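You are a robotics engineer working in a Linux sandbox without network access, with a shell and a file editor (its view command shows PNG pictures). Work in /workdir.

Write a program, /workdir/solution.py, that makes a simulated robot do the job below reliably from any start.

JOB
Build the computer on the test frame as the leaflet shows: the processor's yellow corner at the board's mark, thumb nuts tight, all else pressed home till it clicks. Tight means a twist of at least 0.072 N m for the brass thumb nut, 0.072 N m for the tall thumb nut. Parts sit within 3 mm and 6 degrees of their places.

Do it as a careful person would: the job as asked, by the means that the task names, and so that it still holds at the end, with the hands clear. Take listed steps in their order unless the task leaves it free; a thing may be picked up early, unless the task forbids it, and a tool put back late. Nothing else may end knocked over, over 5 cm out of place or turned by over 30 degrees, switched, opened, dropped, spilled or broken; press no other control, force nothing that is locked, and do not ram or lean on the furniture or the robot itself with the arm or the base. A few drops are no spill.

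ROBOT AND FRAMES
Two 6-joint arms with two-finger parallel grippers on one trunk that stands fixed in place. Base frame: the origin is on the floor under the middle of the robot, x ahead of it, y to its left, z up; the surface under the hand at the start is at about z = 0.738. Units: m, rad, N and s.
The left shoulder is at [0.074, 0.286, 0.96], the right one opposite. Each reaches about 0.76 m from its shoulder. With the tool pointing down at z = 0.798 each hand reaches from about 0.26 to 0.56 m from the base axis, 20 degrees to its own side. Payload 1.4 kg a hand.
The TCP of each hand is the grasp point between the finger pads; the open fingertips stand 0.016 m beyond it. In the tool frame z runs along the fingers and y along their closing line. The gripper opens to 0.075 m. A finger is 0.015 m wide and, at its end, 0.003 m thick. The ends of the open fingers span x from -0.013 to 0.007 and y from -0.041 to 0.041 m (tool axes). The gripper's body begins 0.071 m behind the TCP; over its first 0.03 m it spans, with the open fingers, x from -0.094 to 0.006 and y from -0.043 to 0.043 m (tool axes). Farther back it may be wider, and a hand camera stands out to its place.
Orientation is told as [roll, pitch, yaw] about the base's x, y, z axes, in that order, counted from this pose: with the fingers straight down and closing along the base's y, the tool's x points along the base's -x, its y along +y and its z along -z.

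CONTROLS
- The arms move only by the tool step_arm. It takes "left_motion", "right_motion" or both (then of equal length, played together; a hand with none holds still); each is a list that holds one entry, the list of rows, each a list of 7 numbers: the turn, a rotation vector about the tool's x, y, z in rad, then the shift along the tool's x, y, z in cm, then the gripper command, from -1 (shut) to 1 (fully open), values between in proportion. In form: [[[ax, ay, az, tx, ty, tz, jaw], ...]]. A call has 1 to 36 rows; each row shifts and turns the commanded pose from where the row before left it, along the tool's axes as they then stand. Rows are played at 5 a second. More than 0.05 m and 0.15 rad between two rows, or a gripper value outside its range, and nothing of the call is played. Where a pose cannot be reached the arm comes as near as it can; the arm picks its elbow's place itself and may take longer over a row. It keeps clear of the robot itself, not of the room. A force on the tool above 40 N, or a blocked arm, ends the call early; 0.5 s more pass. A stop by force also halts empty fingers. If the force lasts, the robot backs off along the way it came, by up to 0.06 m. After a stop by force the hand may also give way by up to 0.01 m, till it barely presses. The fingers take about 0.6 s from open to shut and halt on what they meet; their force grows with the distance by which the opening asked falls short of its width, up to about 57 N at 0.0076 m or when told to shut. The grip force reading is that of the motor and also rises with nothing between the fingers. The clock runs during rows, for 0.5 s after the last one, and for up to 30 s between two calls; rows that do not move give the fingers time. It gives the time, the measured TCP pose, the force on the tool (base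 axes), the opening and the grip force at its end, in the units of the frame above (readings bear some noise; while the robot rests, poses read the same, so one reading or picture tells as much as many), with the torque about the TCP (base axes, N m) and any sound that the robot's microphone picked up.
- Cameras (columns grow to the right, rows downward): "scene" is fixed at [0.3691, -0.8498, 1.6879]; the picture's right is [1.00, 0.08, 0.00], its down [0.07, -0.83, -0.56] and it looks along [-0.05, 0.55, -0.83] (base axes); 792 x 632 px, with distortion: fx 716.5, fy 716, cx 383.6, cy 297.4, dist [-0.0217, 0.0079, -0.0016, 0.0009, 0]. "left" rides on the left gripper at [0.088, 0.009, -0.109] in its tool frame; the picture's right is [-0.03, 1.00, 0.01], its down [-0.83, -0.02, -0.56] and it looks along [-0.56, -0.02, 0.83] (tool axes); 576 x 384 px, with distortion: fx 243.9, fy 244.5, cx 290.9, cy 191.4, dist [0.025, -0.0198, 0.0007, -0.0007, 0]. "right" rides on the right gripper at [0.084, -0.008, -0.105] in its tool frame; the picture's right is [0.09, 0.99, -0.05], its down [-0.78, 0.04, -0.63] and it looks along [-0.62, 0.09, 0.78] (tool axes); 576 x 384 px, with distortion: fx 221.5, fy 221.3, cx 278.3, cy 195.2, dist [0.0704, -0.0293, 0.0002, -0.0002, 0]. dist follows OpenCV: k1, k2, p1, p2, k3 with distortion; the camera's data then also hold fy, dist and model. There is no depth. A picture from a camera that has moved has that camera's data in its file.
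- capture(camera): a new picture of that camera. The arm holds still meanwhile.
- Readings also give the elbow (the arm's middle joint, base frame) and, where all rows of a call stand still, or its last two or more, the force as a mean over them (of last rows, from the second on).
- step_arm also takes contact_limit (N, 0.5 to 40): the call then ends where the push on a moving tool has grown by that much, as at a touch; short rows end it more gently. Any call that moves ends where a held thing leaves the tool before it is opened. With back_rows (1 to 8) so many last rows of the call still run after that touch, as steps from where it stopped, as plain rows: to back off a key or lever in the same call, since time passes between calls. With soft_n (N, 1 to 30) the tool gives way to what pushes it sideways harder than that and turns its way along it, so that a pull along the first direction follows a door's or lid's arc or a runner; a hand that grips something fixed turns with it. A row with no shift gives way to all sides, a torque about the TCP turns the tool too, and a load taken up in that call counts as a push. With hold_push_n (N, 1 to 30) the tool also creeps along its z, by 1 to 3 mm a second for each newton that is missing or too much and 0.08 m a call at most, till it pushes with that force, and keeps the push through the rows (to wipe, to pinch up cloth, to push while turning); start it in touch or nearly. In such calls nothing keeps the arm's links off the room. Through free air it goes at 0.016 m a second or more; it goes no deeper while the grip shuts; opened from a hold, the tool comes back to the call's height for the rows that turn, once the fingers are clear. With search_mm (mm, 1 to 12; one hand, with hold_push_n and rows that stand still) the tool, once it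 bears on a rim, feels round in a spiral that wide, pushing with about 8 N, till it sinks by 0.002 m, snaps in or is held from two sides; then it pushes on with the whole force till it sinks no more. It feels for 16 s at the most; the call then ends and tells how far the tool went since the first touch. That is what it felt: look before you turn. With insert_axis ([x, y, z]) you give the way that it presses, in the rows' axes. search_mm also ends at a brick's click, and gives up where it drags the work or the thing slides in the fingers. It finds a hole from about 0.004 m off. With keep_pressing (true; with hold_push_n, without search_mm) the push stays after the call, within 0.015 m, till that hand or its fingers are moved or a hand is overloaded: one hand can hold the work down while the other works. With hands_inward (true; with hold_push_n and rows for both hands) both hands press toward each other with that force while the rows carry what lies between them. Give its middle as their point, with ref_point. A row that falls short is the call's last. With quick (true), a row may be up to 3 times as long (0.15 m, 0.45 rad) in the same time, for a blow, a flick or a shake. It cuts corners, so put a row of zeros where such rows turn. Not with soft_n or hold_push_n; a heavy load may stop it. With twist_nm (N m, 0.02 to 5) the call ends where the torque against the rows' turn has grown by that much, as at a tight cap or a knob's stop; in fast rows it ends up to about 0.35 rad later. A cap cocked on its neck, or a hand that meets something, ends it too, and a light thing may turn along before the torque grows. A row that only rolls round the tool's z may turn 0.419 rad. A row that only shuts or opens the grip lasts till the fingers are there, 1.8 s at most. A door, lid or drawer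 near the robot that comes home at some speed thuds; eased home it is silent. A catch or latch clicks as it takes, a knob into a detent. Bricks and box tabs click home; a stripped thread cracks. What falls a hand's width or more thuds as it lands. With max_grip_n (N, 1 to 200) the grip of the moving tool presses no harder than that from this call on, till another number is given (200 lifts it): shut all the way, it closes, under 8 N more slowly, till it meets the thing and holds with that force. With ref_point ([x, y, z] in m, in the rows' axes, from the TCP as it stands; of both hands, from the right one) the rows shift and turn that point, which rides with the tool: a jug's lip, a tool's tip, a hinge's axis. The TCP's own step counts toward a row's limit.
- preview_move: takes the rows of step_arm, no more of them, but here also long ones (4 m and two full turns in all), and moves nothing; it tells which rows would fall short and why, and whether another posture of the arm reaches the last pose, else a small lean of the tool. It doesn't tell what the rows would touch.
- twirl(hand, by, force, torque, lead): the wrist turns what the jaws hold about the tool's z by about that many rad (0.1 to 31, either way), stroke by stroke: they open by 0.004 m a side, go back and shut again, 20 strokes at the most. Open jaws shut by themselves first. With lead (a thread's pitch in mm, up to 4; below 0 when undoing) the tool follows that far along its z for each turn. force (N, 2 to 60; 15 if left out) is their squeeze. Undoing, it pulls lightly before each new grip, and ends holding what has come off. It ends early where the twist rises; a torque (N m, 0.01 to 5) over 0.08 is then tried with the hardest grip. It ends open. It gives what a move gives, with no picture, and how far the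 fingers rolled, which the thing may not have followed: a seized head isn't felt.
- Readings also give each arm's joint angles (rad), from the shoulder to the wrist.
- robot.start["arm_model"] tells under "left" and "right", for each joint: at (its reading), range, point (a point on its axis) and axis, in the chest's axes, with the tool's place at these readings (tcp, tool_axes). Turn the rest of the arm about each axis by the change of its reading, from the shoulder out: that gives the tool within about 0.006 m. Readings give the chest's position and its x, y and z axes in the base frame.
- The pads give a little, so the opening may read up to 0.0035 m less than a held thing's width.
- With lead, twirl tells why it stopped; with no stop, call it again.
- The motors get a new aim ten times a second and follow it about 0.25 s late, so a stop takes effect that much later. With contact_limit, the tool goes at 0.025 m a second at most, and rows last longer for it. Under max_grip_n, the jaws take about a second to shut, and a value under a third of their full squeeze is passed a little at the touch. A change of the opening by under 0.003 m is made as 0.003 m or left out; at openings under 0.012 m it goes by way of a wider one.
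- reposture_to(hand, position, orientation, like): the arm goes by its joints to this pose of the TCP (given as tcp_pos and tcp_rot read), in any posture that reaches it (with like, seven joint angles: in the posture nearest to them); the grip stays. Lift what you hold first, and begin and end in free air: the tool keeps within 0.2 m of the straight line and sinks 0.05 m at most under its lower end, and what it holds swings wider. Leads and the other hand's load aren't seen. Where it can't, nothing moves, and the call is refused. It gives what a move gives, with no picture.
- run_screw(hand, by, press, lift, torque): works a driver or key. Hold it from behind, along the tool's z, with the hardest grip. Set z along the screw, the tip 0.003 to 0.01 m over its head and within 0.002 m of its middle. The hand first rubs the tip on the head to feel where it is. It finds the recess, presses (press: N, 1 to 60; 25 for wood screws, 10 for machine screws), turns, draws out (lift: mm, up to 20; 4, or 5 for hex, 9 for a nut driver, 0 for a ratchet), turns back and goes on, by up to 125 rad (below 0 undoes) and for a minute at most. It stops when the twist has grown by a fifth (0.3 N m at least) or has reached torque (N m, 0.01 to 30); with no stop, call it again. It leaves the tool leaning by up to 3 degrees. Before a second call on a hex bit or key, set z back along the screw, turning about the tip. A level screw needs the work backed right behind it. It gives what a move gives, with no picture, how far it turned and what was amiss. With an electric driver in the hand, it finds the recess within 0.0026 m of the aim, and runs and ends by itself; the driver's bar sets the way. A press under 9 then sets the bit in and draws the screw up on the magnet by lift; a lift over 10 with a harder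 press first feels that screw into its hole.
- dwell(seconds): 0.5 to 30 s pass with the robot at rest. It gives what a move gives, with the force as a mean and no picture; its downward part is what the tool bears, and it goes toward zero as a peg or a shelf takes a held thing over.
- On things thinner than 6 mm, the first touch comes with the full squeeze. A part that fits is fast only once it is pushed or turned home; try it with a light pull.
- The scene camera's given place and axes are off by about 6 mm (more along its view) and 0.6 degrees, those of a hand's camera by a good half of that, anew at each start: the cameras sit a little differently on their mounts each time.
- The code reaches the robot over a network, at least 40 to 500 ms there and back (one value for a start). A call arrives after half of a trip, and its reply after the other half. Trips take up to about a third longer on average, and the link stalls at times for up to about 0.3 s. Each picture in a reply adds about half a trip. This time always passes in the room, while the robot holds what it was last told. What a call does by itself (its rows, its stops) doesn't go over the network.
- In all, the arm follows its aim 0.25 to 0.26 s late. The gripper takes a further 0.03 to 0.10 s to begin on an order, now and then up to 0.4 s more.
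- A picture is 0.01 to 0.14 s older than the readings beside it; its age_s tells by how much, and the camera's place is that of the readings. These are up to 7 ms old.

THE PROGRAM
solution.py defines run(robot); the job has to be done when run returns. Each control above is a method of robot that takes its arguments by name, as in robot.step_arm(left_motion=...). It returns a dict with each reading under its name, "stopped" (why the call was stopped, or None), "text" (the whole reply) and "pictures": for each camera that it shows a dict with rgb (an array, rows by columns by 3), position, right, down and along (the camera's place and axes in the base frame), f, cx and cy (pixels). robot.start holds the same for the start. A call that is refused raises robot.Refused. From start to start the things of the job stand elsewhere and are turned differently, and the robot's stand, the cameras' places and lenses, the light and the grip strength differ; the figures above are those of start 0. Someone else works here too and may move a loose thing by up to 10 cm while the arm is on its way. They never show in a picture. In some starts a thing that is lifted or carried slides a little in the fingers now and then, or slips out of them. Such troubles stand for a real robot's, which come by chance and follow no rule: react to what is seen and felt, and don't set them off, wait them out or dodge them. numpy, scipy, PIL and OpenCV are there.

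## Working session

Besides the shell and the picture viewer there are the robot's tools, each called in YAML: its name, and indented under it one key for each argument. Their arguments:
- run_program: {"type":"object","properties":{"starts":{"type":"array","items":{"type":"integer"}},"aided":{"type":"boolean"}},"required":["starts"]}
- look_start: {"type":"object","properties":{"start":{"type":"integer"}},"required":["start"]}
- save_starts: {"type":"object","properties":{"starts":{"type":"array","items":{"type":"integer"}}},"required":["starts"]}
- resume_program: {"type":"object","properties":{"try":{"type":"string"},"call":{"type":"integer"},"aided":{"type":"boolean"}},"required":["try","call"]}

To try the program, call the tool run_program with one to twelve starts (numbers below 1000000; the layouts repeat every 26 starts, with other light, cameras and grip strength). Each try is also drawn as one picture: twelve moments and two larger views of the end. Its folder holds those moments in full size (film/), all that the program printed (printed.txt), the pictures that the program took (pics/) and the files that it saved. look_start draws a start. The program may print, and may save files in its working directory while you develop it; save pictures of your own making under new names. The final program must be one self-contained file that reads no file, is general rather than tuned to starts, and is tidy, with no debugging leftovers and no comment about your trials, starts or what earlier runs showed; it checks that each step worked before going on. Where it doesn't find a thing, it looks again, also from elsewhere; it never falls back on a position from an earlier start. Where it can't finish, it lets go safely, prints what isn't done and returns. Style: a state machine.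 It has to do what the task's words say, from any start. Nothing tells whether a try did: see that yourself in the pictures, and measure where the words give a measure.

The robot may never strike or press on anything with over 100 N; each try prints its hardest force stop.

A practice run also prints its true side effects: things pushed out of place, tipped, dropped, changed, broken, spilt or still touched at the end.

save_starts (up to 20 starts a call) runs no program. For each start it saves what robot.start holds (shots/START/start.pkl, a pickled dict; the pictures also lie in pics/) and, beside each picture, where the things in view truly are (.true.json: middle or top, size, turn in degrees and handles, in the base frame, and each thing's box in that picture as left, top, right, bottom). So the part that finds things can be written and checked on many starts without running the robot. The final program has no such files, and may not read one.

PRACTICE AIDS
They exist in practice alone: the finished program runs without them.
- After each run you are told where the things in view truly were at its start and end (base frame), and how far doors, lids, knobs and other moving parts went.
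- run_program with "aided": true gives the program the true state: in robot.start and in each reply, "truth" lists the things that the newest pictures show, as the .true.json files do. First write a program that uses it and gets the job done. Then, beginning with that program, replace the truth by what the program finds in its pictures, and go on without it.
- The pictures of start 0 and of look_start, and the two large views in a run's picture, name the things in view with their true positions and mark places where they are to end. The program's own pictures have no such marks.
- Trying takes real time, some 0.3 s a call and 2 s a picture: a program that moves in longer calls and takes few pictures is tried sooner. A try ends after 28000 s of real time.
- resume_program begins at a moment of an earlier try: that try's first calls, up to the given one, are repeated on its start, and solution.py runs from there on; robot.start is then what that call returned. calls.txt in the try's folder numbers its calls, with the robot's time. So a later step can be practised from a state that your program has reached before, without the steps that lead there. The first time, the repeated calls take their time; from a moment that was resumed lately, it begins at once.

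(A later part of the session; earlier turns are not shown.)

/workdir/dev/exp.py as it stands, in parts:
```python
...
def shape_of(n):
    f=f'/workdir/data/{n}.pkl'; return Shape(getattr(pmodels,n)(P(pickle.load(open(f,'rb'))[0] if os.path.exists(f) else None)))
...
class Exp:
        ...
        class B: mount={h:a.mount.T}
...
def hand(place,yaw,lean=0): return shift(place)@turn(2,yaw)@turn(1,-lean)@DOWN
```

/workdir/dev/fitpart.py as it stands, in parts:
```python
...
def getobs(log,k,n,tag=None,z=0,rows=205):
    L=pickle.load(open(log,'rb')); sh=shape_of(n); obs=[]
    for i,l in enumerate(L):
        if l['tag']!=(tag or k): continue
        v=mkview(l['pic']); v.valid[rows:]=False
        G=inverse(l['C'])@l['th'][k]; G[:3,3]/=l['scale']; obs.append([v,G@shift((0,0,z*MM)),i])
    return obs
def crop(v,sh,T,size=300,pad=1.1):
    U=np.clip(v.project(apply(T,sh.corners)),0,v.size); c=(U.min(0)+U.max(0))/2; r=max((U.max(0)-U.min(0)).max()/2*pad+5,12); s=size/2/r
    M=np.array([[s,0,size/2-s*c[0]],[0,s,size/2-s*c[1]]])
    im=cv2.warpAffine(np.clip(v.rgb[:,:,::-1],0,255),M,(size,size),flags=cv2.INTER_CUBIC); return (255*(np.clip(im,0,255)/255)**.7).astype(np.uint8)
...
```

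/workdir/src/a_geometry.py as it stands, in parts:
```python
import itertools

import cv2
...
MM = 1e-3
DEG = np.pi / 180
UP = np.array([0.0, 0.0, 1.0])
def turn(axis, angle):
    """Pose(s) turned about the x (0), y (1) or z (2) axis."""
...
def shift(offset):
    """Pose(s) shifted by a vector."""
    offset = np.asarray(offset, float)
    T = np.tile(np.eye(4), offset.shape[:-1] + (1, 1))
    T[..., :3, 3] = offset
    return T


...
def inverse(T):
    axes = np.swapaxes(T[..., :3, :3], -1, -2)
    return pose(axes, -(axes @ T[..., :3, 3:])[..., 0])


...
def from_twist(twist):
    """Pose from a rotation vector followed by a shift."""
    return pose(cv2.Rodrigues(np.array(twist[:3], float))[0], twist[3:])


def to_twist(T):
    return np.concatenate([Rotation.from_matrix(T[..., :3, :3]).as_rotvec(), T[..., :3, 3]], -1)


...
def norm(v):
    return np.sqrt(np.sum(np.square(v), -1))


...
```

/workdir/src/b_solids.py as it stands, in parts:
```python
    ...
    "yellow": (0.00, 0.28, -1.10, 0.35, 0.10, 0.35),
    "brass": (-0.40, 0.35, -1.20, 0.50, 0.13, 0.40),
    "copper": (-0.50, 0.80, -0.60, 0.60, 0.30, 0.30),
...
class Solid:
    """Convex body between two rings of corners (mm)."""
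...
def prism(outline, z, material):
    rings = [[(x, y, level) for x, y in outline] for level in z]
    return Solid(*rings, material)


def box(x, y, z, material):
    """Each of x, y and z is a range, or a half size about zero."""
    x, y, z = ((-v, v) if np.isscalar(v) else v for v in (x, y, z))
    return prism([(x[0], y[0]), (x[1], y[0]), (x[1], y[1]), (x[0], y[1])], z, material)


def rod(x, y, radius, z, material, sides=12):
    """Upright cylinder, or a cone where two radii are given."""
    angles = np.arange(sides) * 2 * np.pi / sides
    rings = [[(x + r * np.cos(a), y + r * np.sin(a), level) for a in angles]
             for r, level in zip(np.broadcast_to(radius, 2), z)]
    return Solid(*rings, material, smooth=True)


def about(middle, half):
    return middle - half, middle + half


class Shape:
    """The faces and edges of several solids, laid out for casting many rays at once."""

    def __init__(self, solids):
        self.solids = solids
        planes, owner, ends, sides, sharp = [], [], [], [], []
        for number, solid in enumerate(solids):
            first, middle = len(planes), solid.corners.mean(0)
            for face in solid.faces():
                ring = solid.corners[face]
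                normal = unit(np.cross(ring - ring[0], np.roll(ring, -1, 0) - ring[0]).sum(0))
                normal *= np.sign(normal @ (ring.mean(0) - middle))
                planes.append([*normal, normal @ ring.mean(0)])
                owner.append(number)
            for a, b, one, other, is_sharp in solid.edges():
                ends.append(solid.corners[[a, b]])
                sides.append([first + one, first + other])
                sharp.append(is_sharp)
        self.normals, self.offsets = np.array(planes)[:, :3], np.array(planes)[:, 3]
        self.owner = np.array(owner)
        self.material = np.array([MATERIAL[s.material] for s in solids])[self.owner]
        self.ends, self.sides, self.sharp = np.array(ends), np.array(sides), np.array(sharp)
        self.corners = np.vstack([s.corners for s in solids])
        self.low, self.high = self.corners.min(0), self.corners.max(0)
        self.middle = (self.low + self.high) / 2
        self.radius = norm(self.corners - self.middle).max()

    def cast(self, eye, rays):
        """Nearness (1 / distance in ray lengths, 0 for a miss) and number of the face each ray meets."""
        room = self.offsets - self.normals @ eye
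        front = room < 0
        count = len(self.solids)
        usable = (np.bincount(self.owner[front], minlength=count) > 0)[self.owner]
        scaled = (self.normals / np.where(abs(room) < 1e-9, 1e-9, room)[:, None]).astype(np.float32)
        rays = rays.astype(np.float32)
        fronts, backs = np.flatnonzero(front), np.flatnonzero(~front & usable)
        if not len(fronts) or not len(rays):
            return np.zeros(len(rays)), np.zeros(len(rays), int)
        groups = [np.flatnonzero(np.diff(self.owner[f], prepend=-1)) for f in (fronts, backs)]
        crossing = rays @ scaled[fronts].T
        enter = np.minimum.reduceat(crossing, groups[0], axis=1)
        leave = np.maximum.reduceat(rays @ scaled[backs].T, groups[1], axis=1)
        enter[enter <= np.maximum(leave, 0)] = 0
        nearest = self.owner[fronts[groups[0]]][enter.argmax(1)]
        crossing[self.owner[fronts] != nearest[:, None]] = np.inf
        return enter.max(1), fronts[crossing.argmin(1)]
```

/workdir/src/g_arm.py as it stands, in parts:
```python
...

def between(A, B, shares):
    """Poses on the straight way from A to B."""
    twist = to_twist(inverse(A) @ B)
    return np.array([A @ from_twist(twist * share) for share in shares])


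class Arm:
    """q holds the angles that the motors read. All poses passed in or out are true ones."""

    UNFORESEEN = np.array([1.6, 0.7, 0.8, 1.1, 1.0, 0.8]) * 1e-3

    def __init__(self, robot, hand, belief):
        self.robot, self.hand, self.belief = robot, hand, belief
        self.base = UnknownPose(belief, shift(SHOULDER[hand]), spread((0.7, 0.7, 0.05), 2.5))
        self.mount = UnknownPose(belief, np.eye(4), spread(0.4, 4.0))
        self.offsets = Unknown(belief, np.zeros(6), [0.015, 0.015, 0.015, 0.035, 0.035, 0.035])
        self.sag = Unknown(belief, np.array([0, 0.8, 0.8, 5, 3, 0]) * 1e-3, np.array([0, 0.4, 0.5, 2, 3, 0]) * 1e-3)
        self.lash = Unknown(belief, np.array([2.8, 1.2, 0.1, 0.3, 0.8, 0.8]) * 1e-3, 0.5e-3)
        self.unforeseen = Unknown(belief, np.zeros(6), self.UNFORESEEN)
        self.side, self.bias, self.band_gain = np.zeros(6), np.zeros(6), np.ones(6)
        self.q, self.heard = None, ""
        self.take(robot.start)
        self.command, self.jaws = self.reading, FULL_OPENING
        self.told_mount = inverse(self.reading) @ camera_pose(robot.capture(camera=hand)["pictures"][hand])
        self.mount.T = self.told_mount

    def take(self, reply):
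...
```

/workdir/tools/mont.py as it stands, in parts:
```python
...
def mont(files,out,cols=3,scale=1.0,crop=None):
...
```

View /workdir/v/a.png

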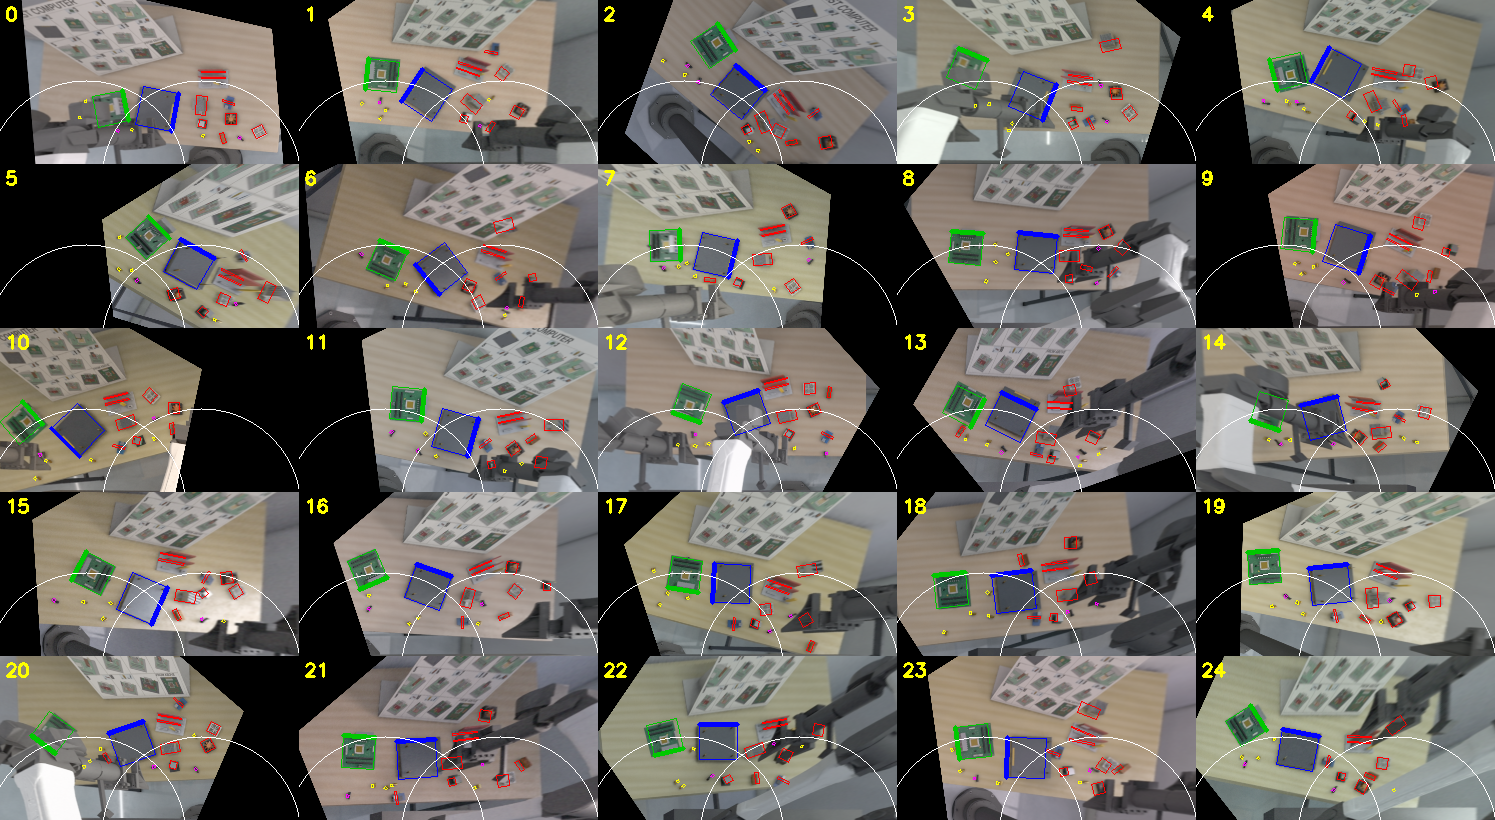

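```bash
cd /workdir && python - <<'E'
import re
s=open('src/a_geometry.py').read()
s=s.replace("import itertools\n","import copy\nimport itertools\n")
s+='''

def between(A, B, shares):
    """Poses on the straight way from A to B."""
    twist = to_twist(inverse(A) @ B)
    return np.array([A @ from_twist(twist * share) for share in shares])


def straight(A, B, step):
    """Poses after A up to B, no more than a step apart."""
    twist = to_twist(inverse(A) @ B)
    count = int(max(norm(twist[3:]), 0.2 * norm(twist[:3])) / step) + 1
    return between(A, B, np.arange(1, count + 1) / count)


def raised(T, height):
    return shift(UP * height) @ T


def yaws(count):
    return turn(2, np.arange(count) * 2 * np.pi / count)


def angle_from_up(direction):
    return np.arccos(np.clip(direction[..., 2], -1, 1))
'''
open('src/a_geometry.py','w').write(s)
s=open('src/b_solids.py').read()
s=s.replace('''    def cast(self, eye, rays):''','''    def scaled(self, factor):
        other = copy.copy(self)
        for name in ("offsets", "ends", "corners", "low", "high", "middle", "radius", "blocks"):
            setattr(other, name, getattr(self, name) * factor)
        return other

    def cast(self, eye, rays):''')
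s=s.replace('''        self.radius = norm(self.corners - self.middle).max()
''','''        self.radius = norm(self.corners - self.middle).max()
        blocks = np.array([[s.corners.min(0), s.corners.max(0)] for s in solids])
        self.blocks = blocks[np.ptp(blocks, axis=1).min(1) > 0.3 * MM]
''').replace("        self.solids = solids\n","")
s=s.replace('''def about(middle, half):
    return middle - half, middle + half
''','''def about(middle, half):
    return middle - half, middle + half


def film(level, layer=1):
    """Height range of a mark that is printed on a surface."""
    return level, level + 0.015 * layer
''')
open('src/b_solids.py','w').write(s)
E
cat > src/c_parts.py <<'E'


# ---------------------------------------------------------------------------------------------
# The kit: how each part looks (mm at full size, standing as it is built in) and how it is held
# ---------------------------------------------------------------------------------------------

CORNERS = [(-1, -1), (1, -1), (1, 1), (-1, 1)]
STUDS = [(-78, -78), (78, -78), (78, 78), (-78, 56)]
POSTS = [(-50, 12), (40, 12)]


def frame_solids():
    solids = [box(105, 99.5, (8.1, 13.2), "slate"), box(45, (89.2, 97.3), film(13.2), "yellow")]
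    for (x, y), (a, b) in zip(STUDS, CORNERS):
        solids += [rod(x, y, 3.6, (13.2, 25.2), "brass"), rod(x, y, (1.5, 1.1), (25.2, 35.5), "steel", 6),
                   rod(90 * a, 85 * b, 9, (0, 8.1), "black", 8)]
    return solids


def board_solids():
    solids = [box(85, 85, (0, 1.6), "green"),
              box(44.8, (63.5, 85), (1.6, 31.2), "mirror"), box(44.8, (63.5, 85), film(31.2), "steel"),
              box(about(-5, 23.4), about(12, 23.4), (1.6, 4.5), "white"),
              box(about(-5, 17), about(12, 17), film(4.5), "gold"),
              prism([(-37, -20), (-28, -20), (-37, -11)], film(1.6), "yellow"),
              box(about(68.5, 2.8), about(16, 15), (1.6, 6.3), "white"),
              box(about(-73, 3.7), about(2, 23.2), (1.6, 8.4), "white"),
              box(about(-73, 1), about(2, 20.5), film(8.4), "black"),
              box(7.8, about(-78, 4), (1.6, 13.3), "mirror"), box(7.8, about(-78, 4), film(13.3), "steel"),
              box(6.3, about(-78, 2.5), film(13.3, 2), "mirror")]
    solids += [box(68.3, about(y, 3.8), (1.6, 8.3), "black") for y in (-36, -60)]
    solids += [rod(-4.3 + 10.55 * k, 52.1, 2.6, (1.6, 7.5), "steel", 8) for k in range(-3, 4)]
    for x, y in POSTS:
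        solids += [rod(x, y, 4, (1.6, 12.5), "black"), rod(x, y, 1.5, (12.5, 24.5), "steel", 6)]
    for a, b in CORNERS:
        solids += [box((-5 + a * 13.1, -5 + a * 23.4), (12 + b * 20.6, 12 + b * 23.4), (4.5, 7.1), "white"),
                   box((-5 + a * 20.6, -5 + a * 23.4), (12 + b * 13.1, 12 + b * 20.6), (4.5, 7.1), "white")]
    return solids


def nut_solids(length, material):
    return [rod(0, 0, 5.8, (0, 1.7), material), rod(0, 0, 4.15, (1.7, length - 11), material),
            rod(0, 0, 6.5, (length - 11, length), material)]


def processor_solids():
    return [box(20, 20, (0, 1.6), "green"), box(16.85, 16.85, (1.6, 4.3), "mirror"),
            box(16.85, 16.85, film(4.3), "steel"),
            prism([(-15.8, -15.8), (-7, -15.8), (-15.8, -7)], film(4.3, 2), "yellow")]


def storage_solids():
    solids = [box(6.35, 16.6, (0, 4.8), "black"), box(11, 30, (4.8, 6.5), "green"), box(11, 28, (6.5, 8.3), "copper")]
    return solids + [box(about(5 * k, 1), 28, (8.3, 14.5), "copper") for k in range(-2, 3)]


def sink_solids():
    solids = [box(19, 19, (0, 7), "steel"), box(28.8, 30, (7, 30.3), "shade")]
    solids += [box(about(x, 0.78), 30, film(30.3), "steel") for x in np.linspace(-29.58, 29.58, 17)]
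    solids += [rod(25 * a, 25 * b, (1.6, 1), (30.3, 36), "steel", 6) for a, b in CORNERS]
    for a in (-1, 1):
        solids += [box(about(29.58 * a, 0.78), 30, (7, 30.3), "mirror"), box((19 * a, 53 * a), 7.8, (4.8, 6.4), "steel"),
                   rod(45 * a, 0, 2.1, film(6.4), "shade", 8)]
    return solids


def fan_solids():
    return [box(30, 30, (0, 14), "black"), rod(0, 0, 27, film(14), "blades", 16), rod(0, 0, 11, film(14, 2), "orange")]


def guard_solids():
    solids = [box(30, 30, (5.4, 10), "white"), box(26.5, 26.5, film(10), "shade"),
              box(1, 26.5, film(10, 10), "white"), box(26.5, 1, film(10, 10), "white")]
    for k, radius in enumerate((26, 20, 13.5, 7)):
        solids += [rod(0, 0, radius + 1, film(10, 2 * k + 2), "white", 20),
                   rod(0, 0, radius - 1, film(10, 2 * k + 3), "shade", 20)]
    for a, b in CORNERS:
        solids += [box((20.5 * a, 26.5 * a), (20.5 * b, 26.5 * b), film(10, 10), "white"),
                   rod(25 * a, 25 * b, (0.9, 1.5), (0, 5.4), "white", 6)]
    return solids


def memory_solids():
    return [box(66.7, 0.6, (0, 29.6), "green"), box(64, 3.45, (7, 31.5), "red"),
            box((-65, 7), 0.62, (0.3, 3.5), "gold"), box((10, 65), 0.62, (0.3, 3.5), "gold"),
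            box((-58, -19.5), (-3.47, -3.45), (10, 26.5), "white")]


def card_solids():
    solids = [box(0.7, 34, (7.1, 46.2), "blue"), box(3.85, (-16, 6.4), (20.2, 42), "black"),
              box(5.9, (17.3, 34.9), (14.2, 30.1), "steel")]
    for start, end in ((-20, -10.2), (-7.8, 20)):
        solids += [box(0.7, (start, end), (0, 7.1), "blue"), box(0.72, (start + 1, end - 1), (0.6, 4.1), "gold")]
    return solids


def stick_solids():
    return [box(6, 2.25, (0, 11), "steel"), box(8.05, 3.85, (11, 43), "yellow")]


def tray_solids():
    return [box(78, 49.3, (0, 3.5), "grey"), box(70.5, about(39.7, 4.5), (3.5, 9), "grey"),
            box(70.5, about(6.7, 4.5), (3.5, 9), "grey"), box(about(-34, 25), about(-31.3, 4), (3.5, 9), "grey"),
            box(about(42.5, 8.5), about(-31.3, 5.2), (3.5, 12.3), "grey")]


def carrier_solids():
    return [box(25.2, 25.2, (0, 2.6), "black"), box(13.9, 13.9, (2.6, 11.2), "black")]


def finger_solids(opening):
    rings = [(14, -4.4, 6.6, 0, 2.5), (0, -16, 7.3, -0.1, 4.6), (-14, -28, 7.3, 0.6, 7.2), (-43, -70, 6.6, 4, 20)]
    solids = []
    for side in (-1, 1):
        corners = [[(x, side * (opening / MM / 2 + y), z) for x, y in ((x0, y0), (x1, y0), (x1, y1), (x0, y1))]
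                   for z, x0, x1, y0, y1 in rings]
        solids += [Solid(a, b, "finger") for a, b in zip(corners, corners[1:])]
    return solids


class Grasp:
    """The jaws close along an axis on a point of the part; bite is where that point lies in the tool."""

    def __init__(self, point, axis, width, bite, lean, flipped, cost):
        self.point, self.width, self.lean, self.cost = np.array(point) * MM, width * MM, lean, cost
        closing = {"x": turn(2, np.pi / 2), "y": np.eye(4), "z": turn(0, np.pi / 2)}[axis]
        self.hand = closing @ turn(2, np.pi * flipped) @ turn(1, np.pi - lean) @ shift(-np.array([bite[0], 0, bite[1]]) * MM)

    def tool(self, scale):
        return shift(self.point * scale) @ self.hand


def pinch(point, axis, width, bite, leans=range(-60, 61, 10), cost=0.0):
    """Grasps on one point. A lean above zero lowers the camera's side of the hand."""
    return [Grasp(point, axis, width, bite, lean * DEG, flipped, cost) for lean in leans for flipped in (0, 1)]


UPRIGHT, OVERTURNED = np.eye(4), turn(0, np.pi)
ON_X_FACES = [turn(1, -np.pi / 2), turn(1, np.pi / 2)]
ON_Y_FACES = [turn(0, -np.pi / 2), turn(0, np.pi / 2)]
DEEP, MIDWAY, TIP = (-2, 4), (0.5, 10), (1.5, 12)
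ALL_ROUND = range(-100, 101, 10)


class Kind:
    """A sort of part.

    turns: in how many ways round it fits its seat. lookalikes: in how many ways round it has the same outline.
    rests: how it may lie, the usual way first. squeeze: grip force (N). mouth: how far above its seat it meets
    its guides (mm). presses: points on which it is pressed home.
    """

    def __init__(self, name, solids, grasps=(), turns=1, lookalikes=1, rests=(UPRIGHT,), squeeze=30, mouth=0.0,
                 presses=(), handles=()):
        self.name, self.shape, self.grasps, self.handles = name, Shape(solids), list(grasps), list(handles)
        self.turns, self.lookalikes, self.rests = yaws(turns), yaws(lookalikes), np.array(rests)
        self.squeeze, self.mouth, self.presses = squeeze, mouth * MM, np.array(presses) * MM


def nut_kind(name, length, material):
    head = (0, 0, length - 5.5)
    grasps = pinch(head, "y", 12.8, MIDWAY, range(-30, 31, 10)) + pinch(head, "y", 12.8, TIP, range(-95, 96, 5), 0.2)
    return Kind(name, nut_solids(length, material), grasps, turns=24, rests=[ON_X_FACES[0], UPRIGHT, OVERTURNED],
                squeeze=20, mouth=9)


FRAME = Kind("test frame", frame_solids(), lookalikes=4,
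             handles=[g for x, y in STUDS for axis in "xy" for g in pinch((x, y, 20.5), axis, 7.2, TIP)])
BOARD = Kind("mainboard", board_solids(), pinch((0, 74.2, 21), "y", 21.5, DEEP), squeeze=57, mouth=11)
BRASS_NUT = nut_kind("brass thumb nut", 20, "brass")
TALL_NUT = nut_kind("tall thumb nut", 36, "black")
PROCESSOR = Kind("processor", processor_solids(),
                 [g for axis in "xy" for g in pinch((0, 0, 1), axis, 40, (2, 14.5))],
                 lookalikes=4, squeeze=15, mouth=2.6, presses=[(0, 0, 4.3)])
STORAGE = Kind("storage module", storage_solids(),
               pinch((0, 0, 10.5), "x", 22, MIDWAY) + pinch((0, 0, 10), "y", 60, MIDWAY, cost=0.5),
               turns=2, mouth=4.5, presses=[(0, 0, 14.5)])
SINK = Kind("heat sink", sink_solids(), pinch((0, 0, 22), "x", 60.7, DEEP) + pinch((0, 0, 22), "y", 60, DEEP),
            turns=2, squeeze=40, mouth=12)
FAN = Kind("cooling fan", fan_solids(), pinch((0, 0, 8.5), "y", 60, MIDWAY), turns=4, mouth=5.7,
           presses=[(0, 0, 14)])
GUARD = Kind("fan guard", guard_solids(), pinch((0, 0, 8), "y", 60, TIP), turns=4, squeeze=20, mouth=5.4,
             presses=[(0, 0, 10)])
MEMORY = Kind("memory module", memory_solids(),
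              [g for x in (0, -25, 25, -50, 50) for g in pinch((x, 0, 23), "y", 6.9, DEEP, cost=abs(x) / 20)],
              lookalikes=2, rests=[UPRIGHT, *ON_Y_FACES], squeeze=40, mouth=6.5, presses=[(0, 0, 31.5)])
STICK = Kind("boot stick", stick_solids(),
             pinch((0, 0, 33), "y", 7.7, DEEP) + pinch((0, 0, 33), "x", 16.1, DEEP)
             + pinch((0, 0, 35), "x", 16.1, (1.5, 14), ALL_ROUND, 0.5),
             turns=2, rests=[UPRIGHT, ON_Y_FACES[0]], mouth=10, presses=[(0, 0, 43)])
CARD = Kind("network card", card_solids(),
            pinch((0, -4, 34), "x", 7.7, DEEP) + pinch((0, 0, 39), "y", 68, (2.5, 14), ALL_ROUND, 0.5),
            rests=[*ON_X_FACES], mouth=6.5, presses=[(0, 0, 46.2)])
TRAY = Kind("tray", tray_solids())
CARRIER = Kind("chip carrier", carrier_solids(), turns=4)
E
python - <<'E'
s=open('/workdir/src/b_solids.py').read()
s=s.replace('''    "brass":''','''    "gold": (-0.10, 0.28, -1.00, 0.45, 0.12, 0.35),
    "orange": (-0.40, 0.70, -0.70, 0.45, 0.25, 0.30),
    "blades": (-0.90, 0.45, -0.40, 0.55, 0.40, 0.40),
    "brass":''')
open('/workdir/src/b_solids.py','w').write(s)
E
cat > /tmp/a.py <<'E'
import sys; sys.path[:0]=['/workdir/dev','/workdir/tools']
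from fitpart import *
L=pickle.load(open('runs/012_start0/log.pkl','rb'))
ims=[]
for k,n in (('fan','fan'),('ssd','ssd')):
    sh=shape_of(n); ims+=[crop(o[0],sh,o[1],250) for o in getobs('runs/012_start0/log.pkl',k,n)[:6]]
mont(ims,'v/a.png',6)
E
python /tmp/a.py
```

```text
(no output)
```

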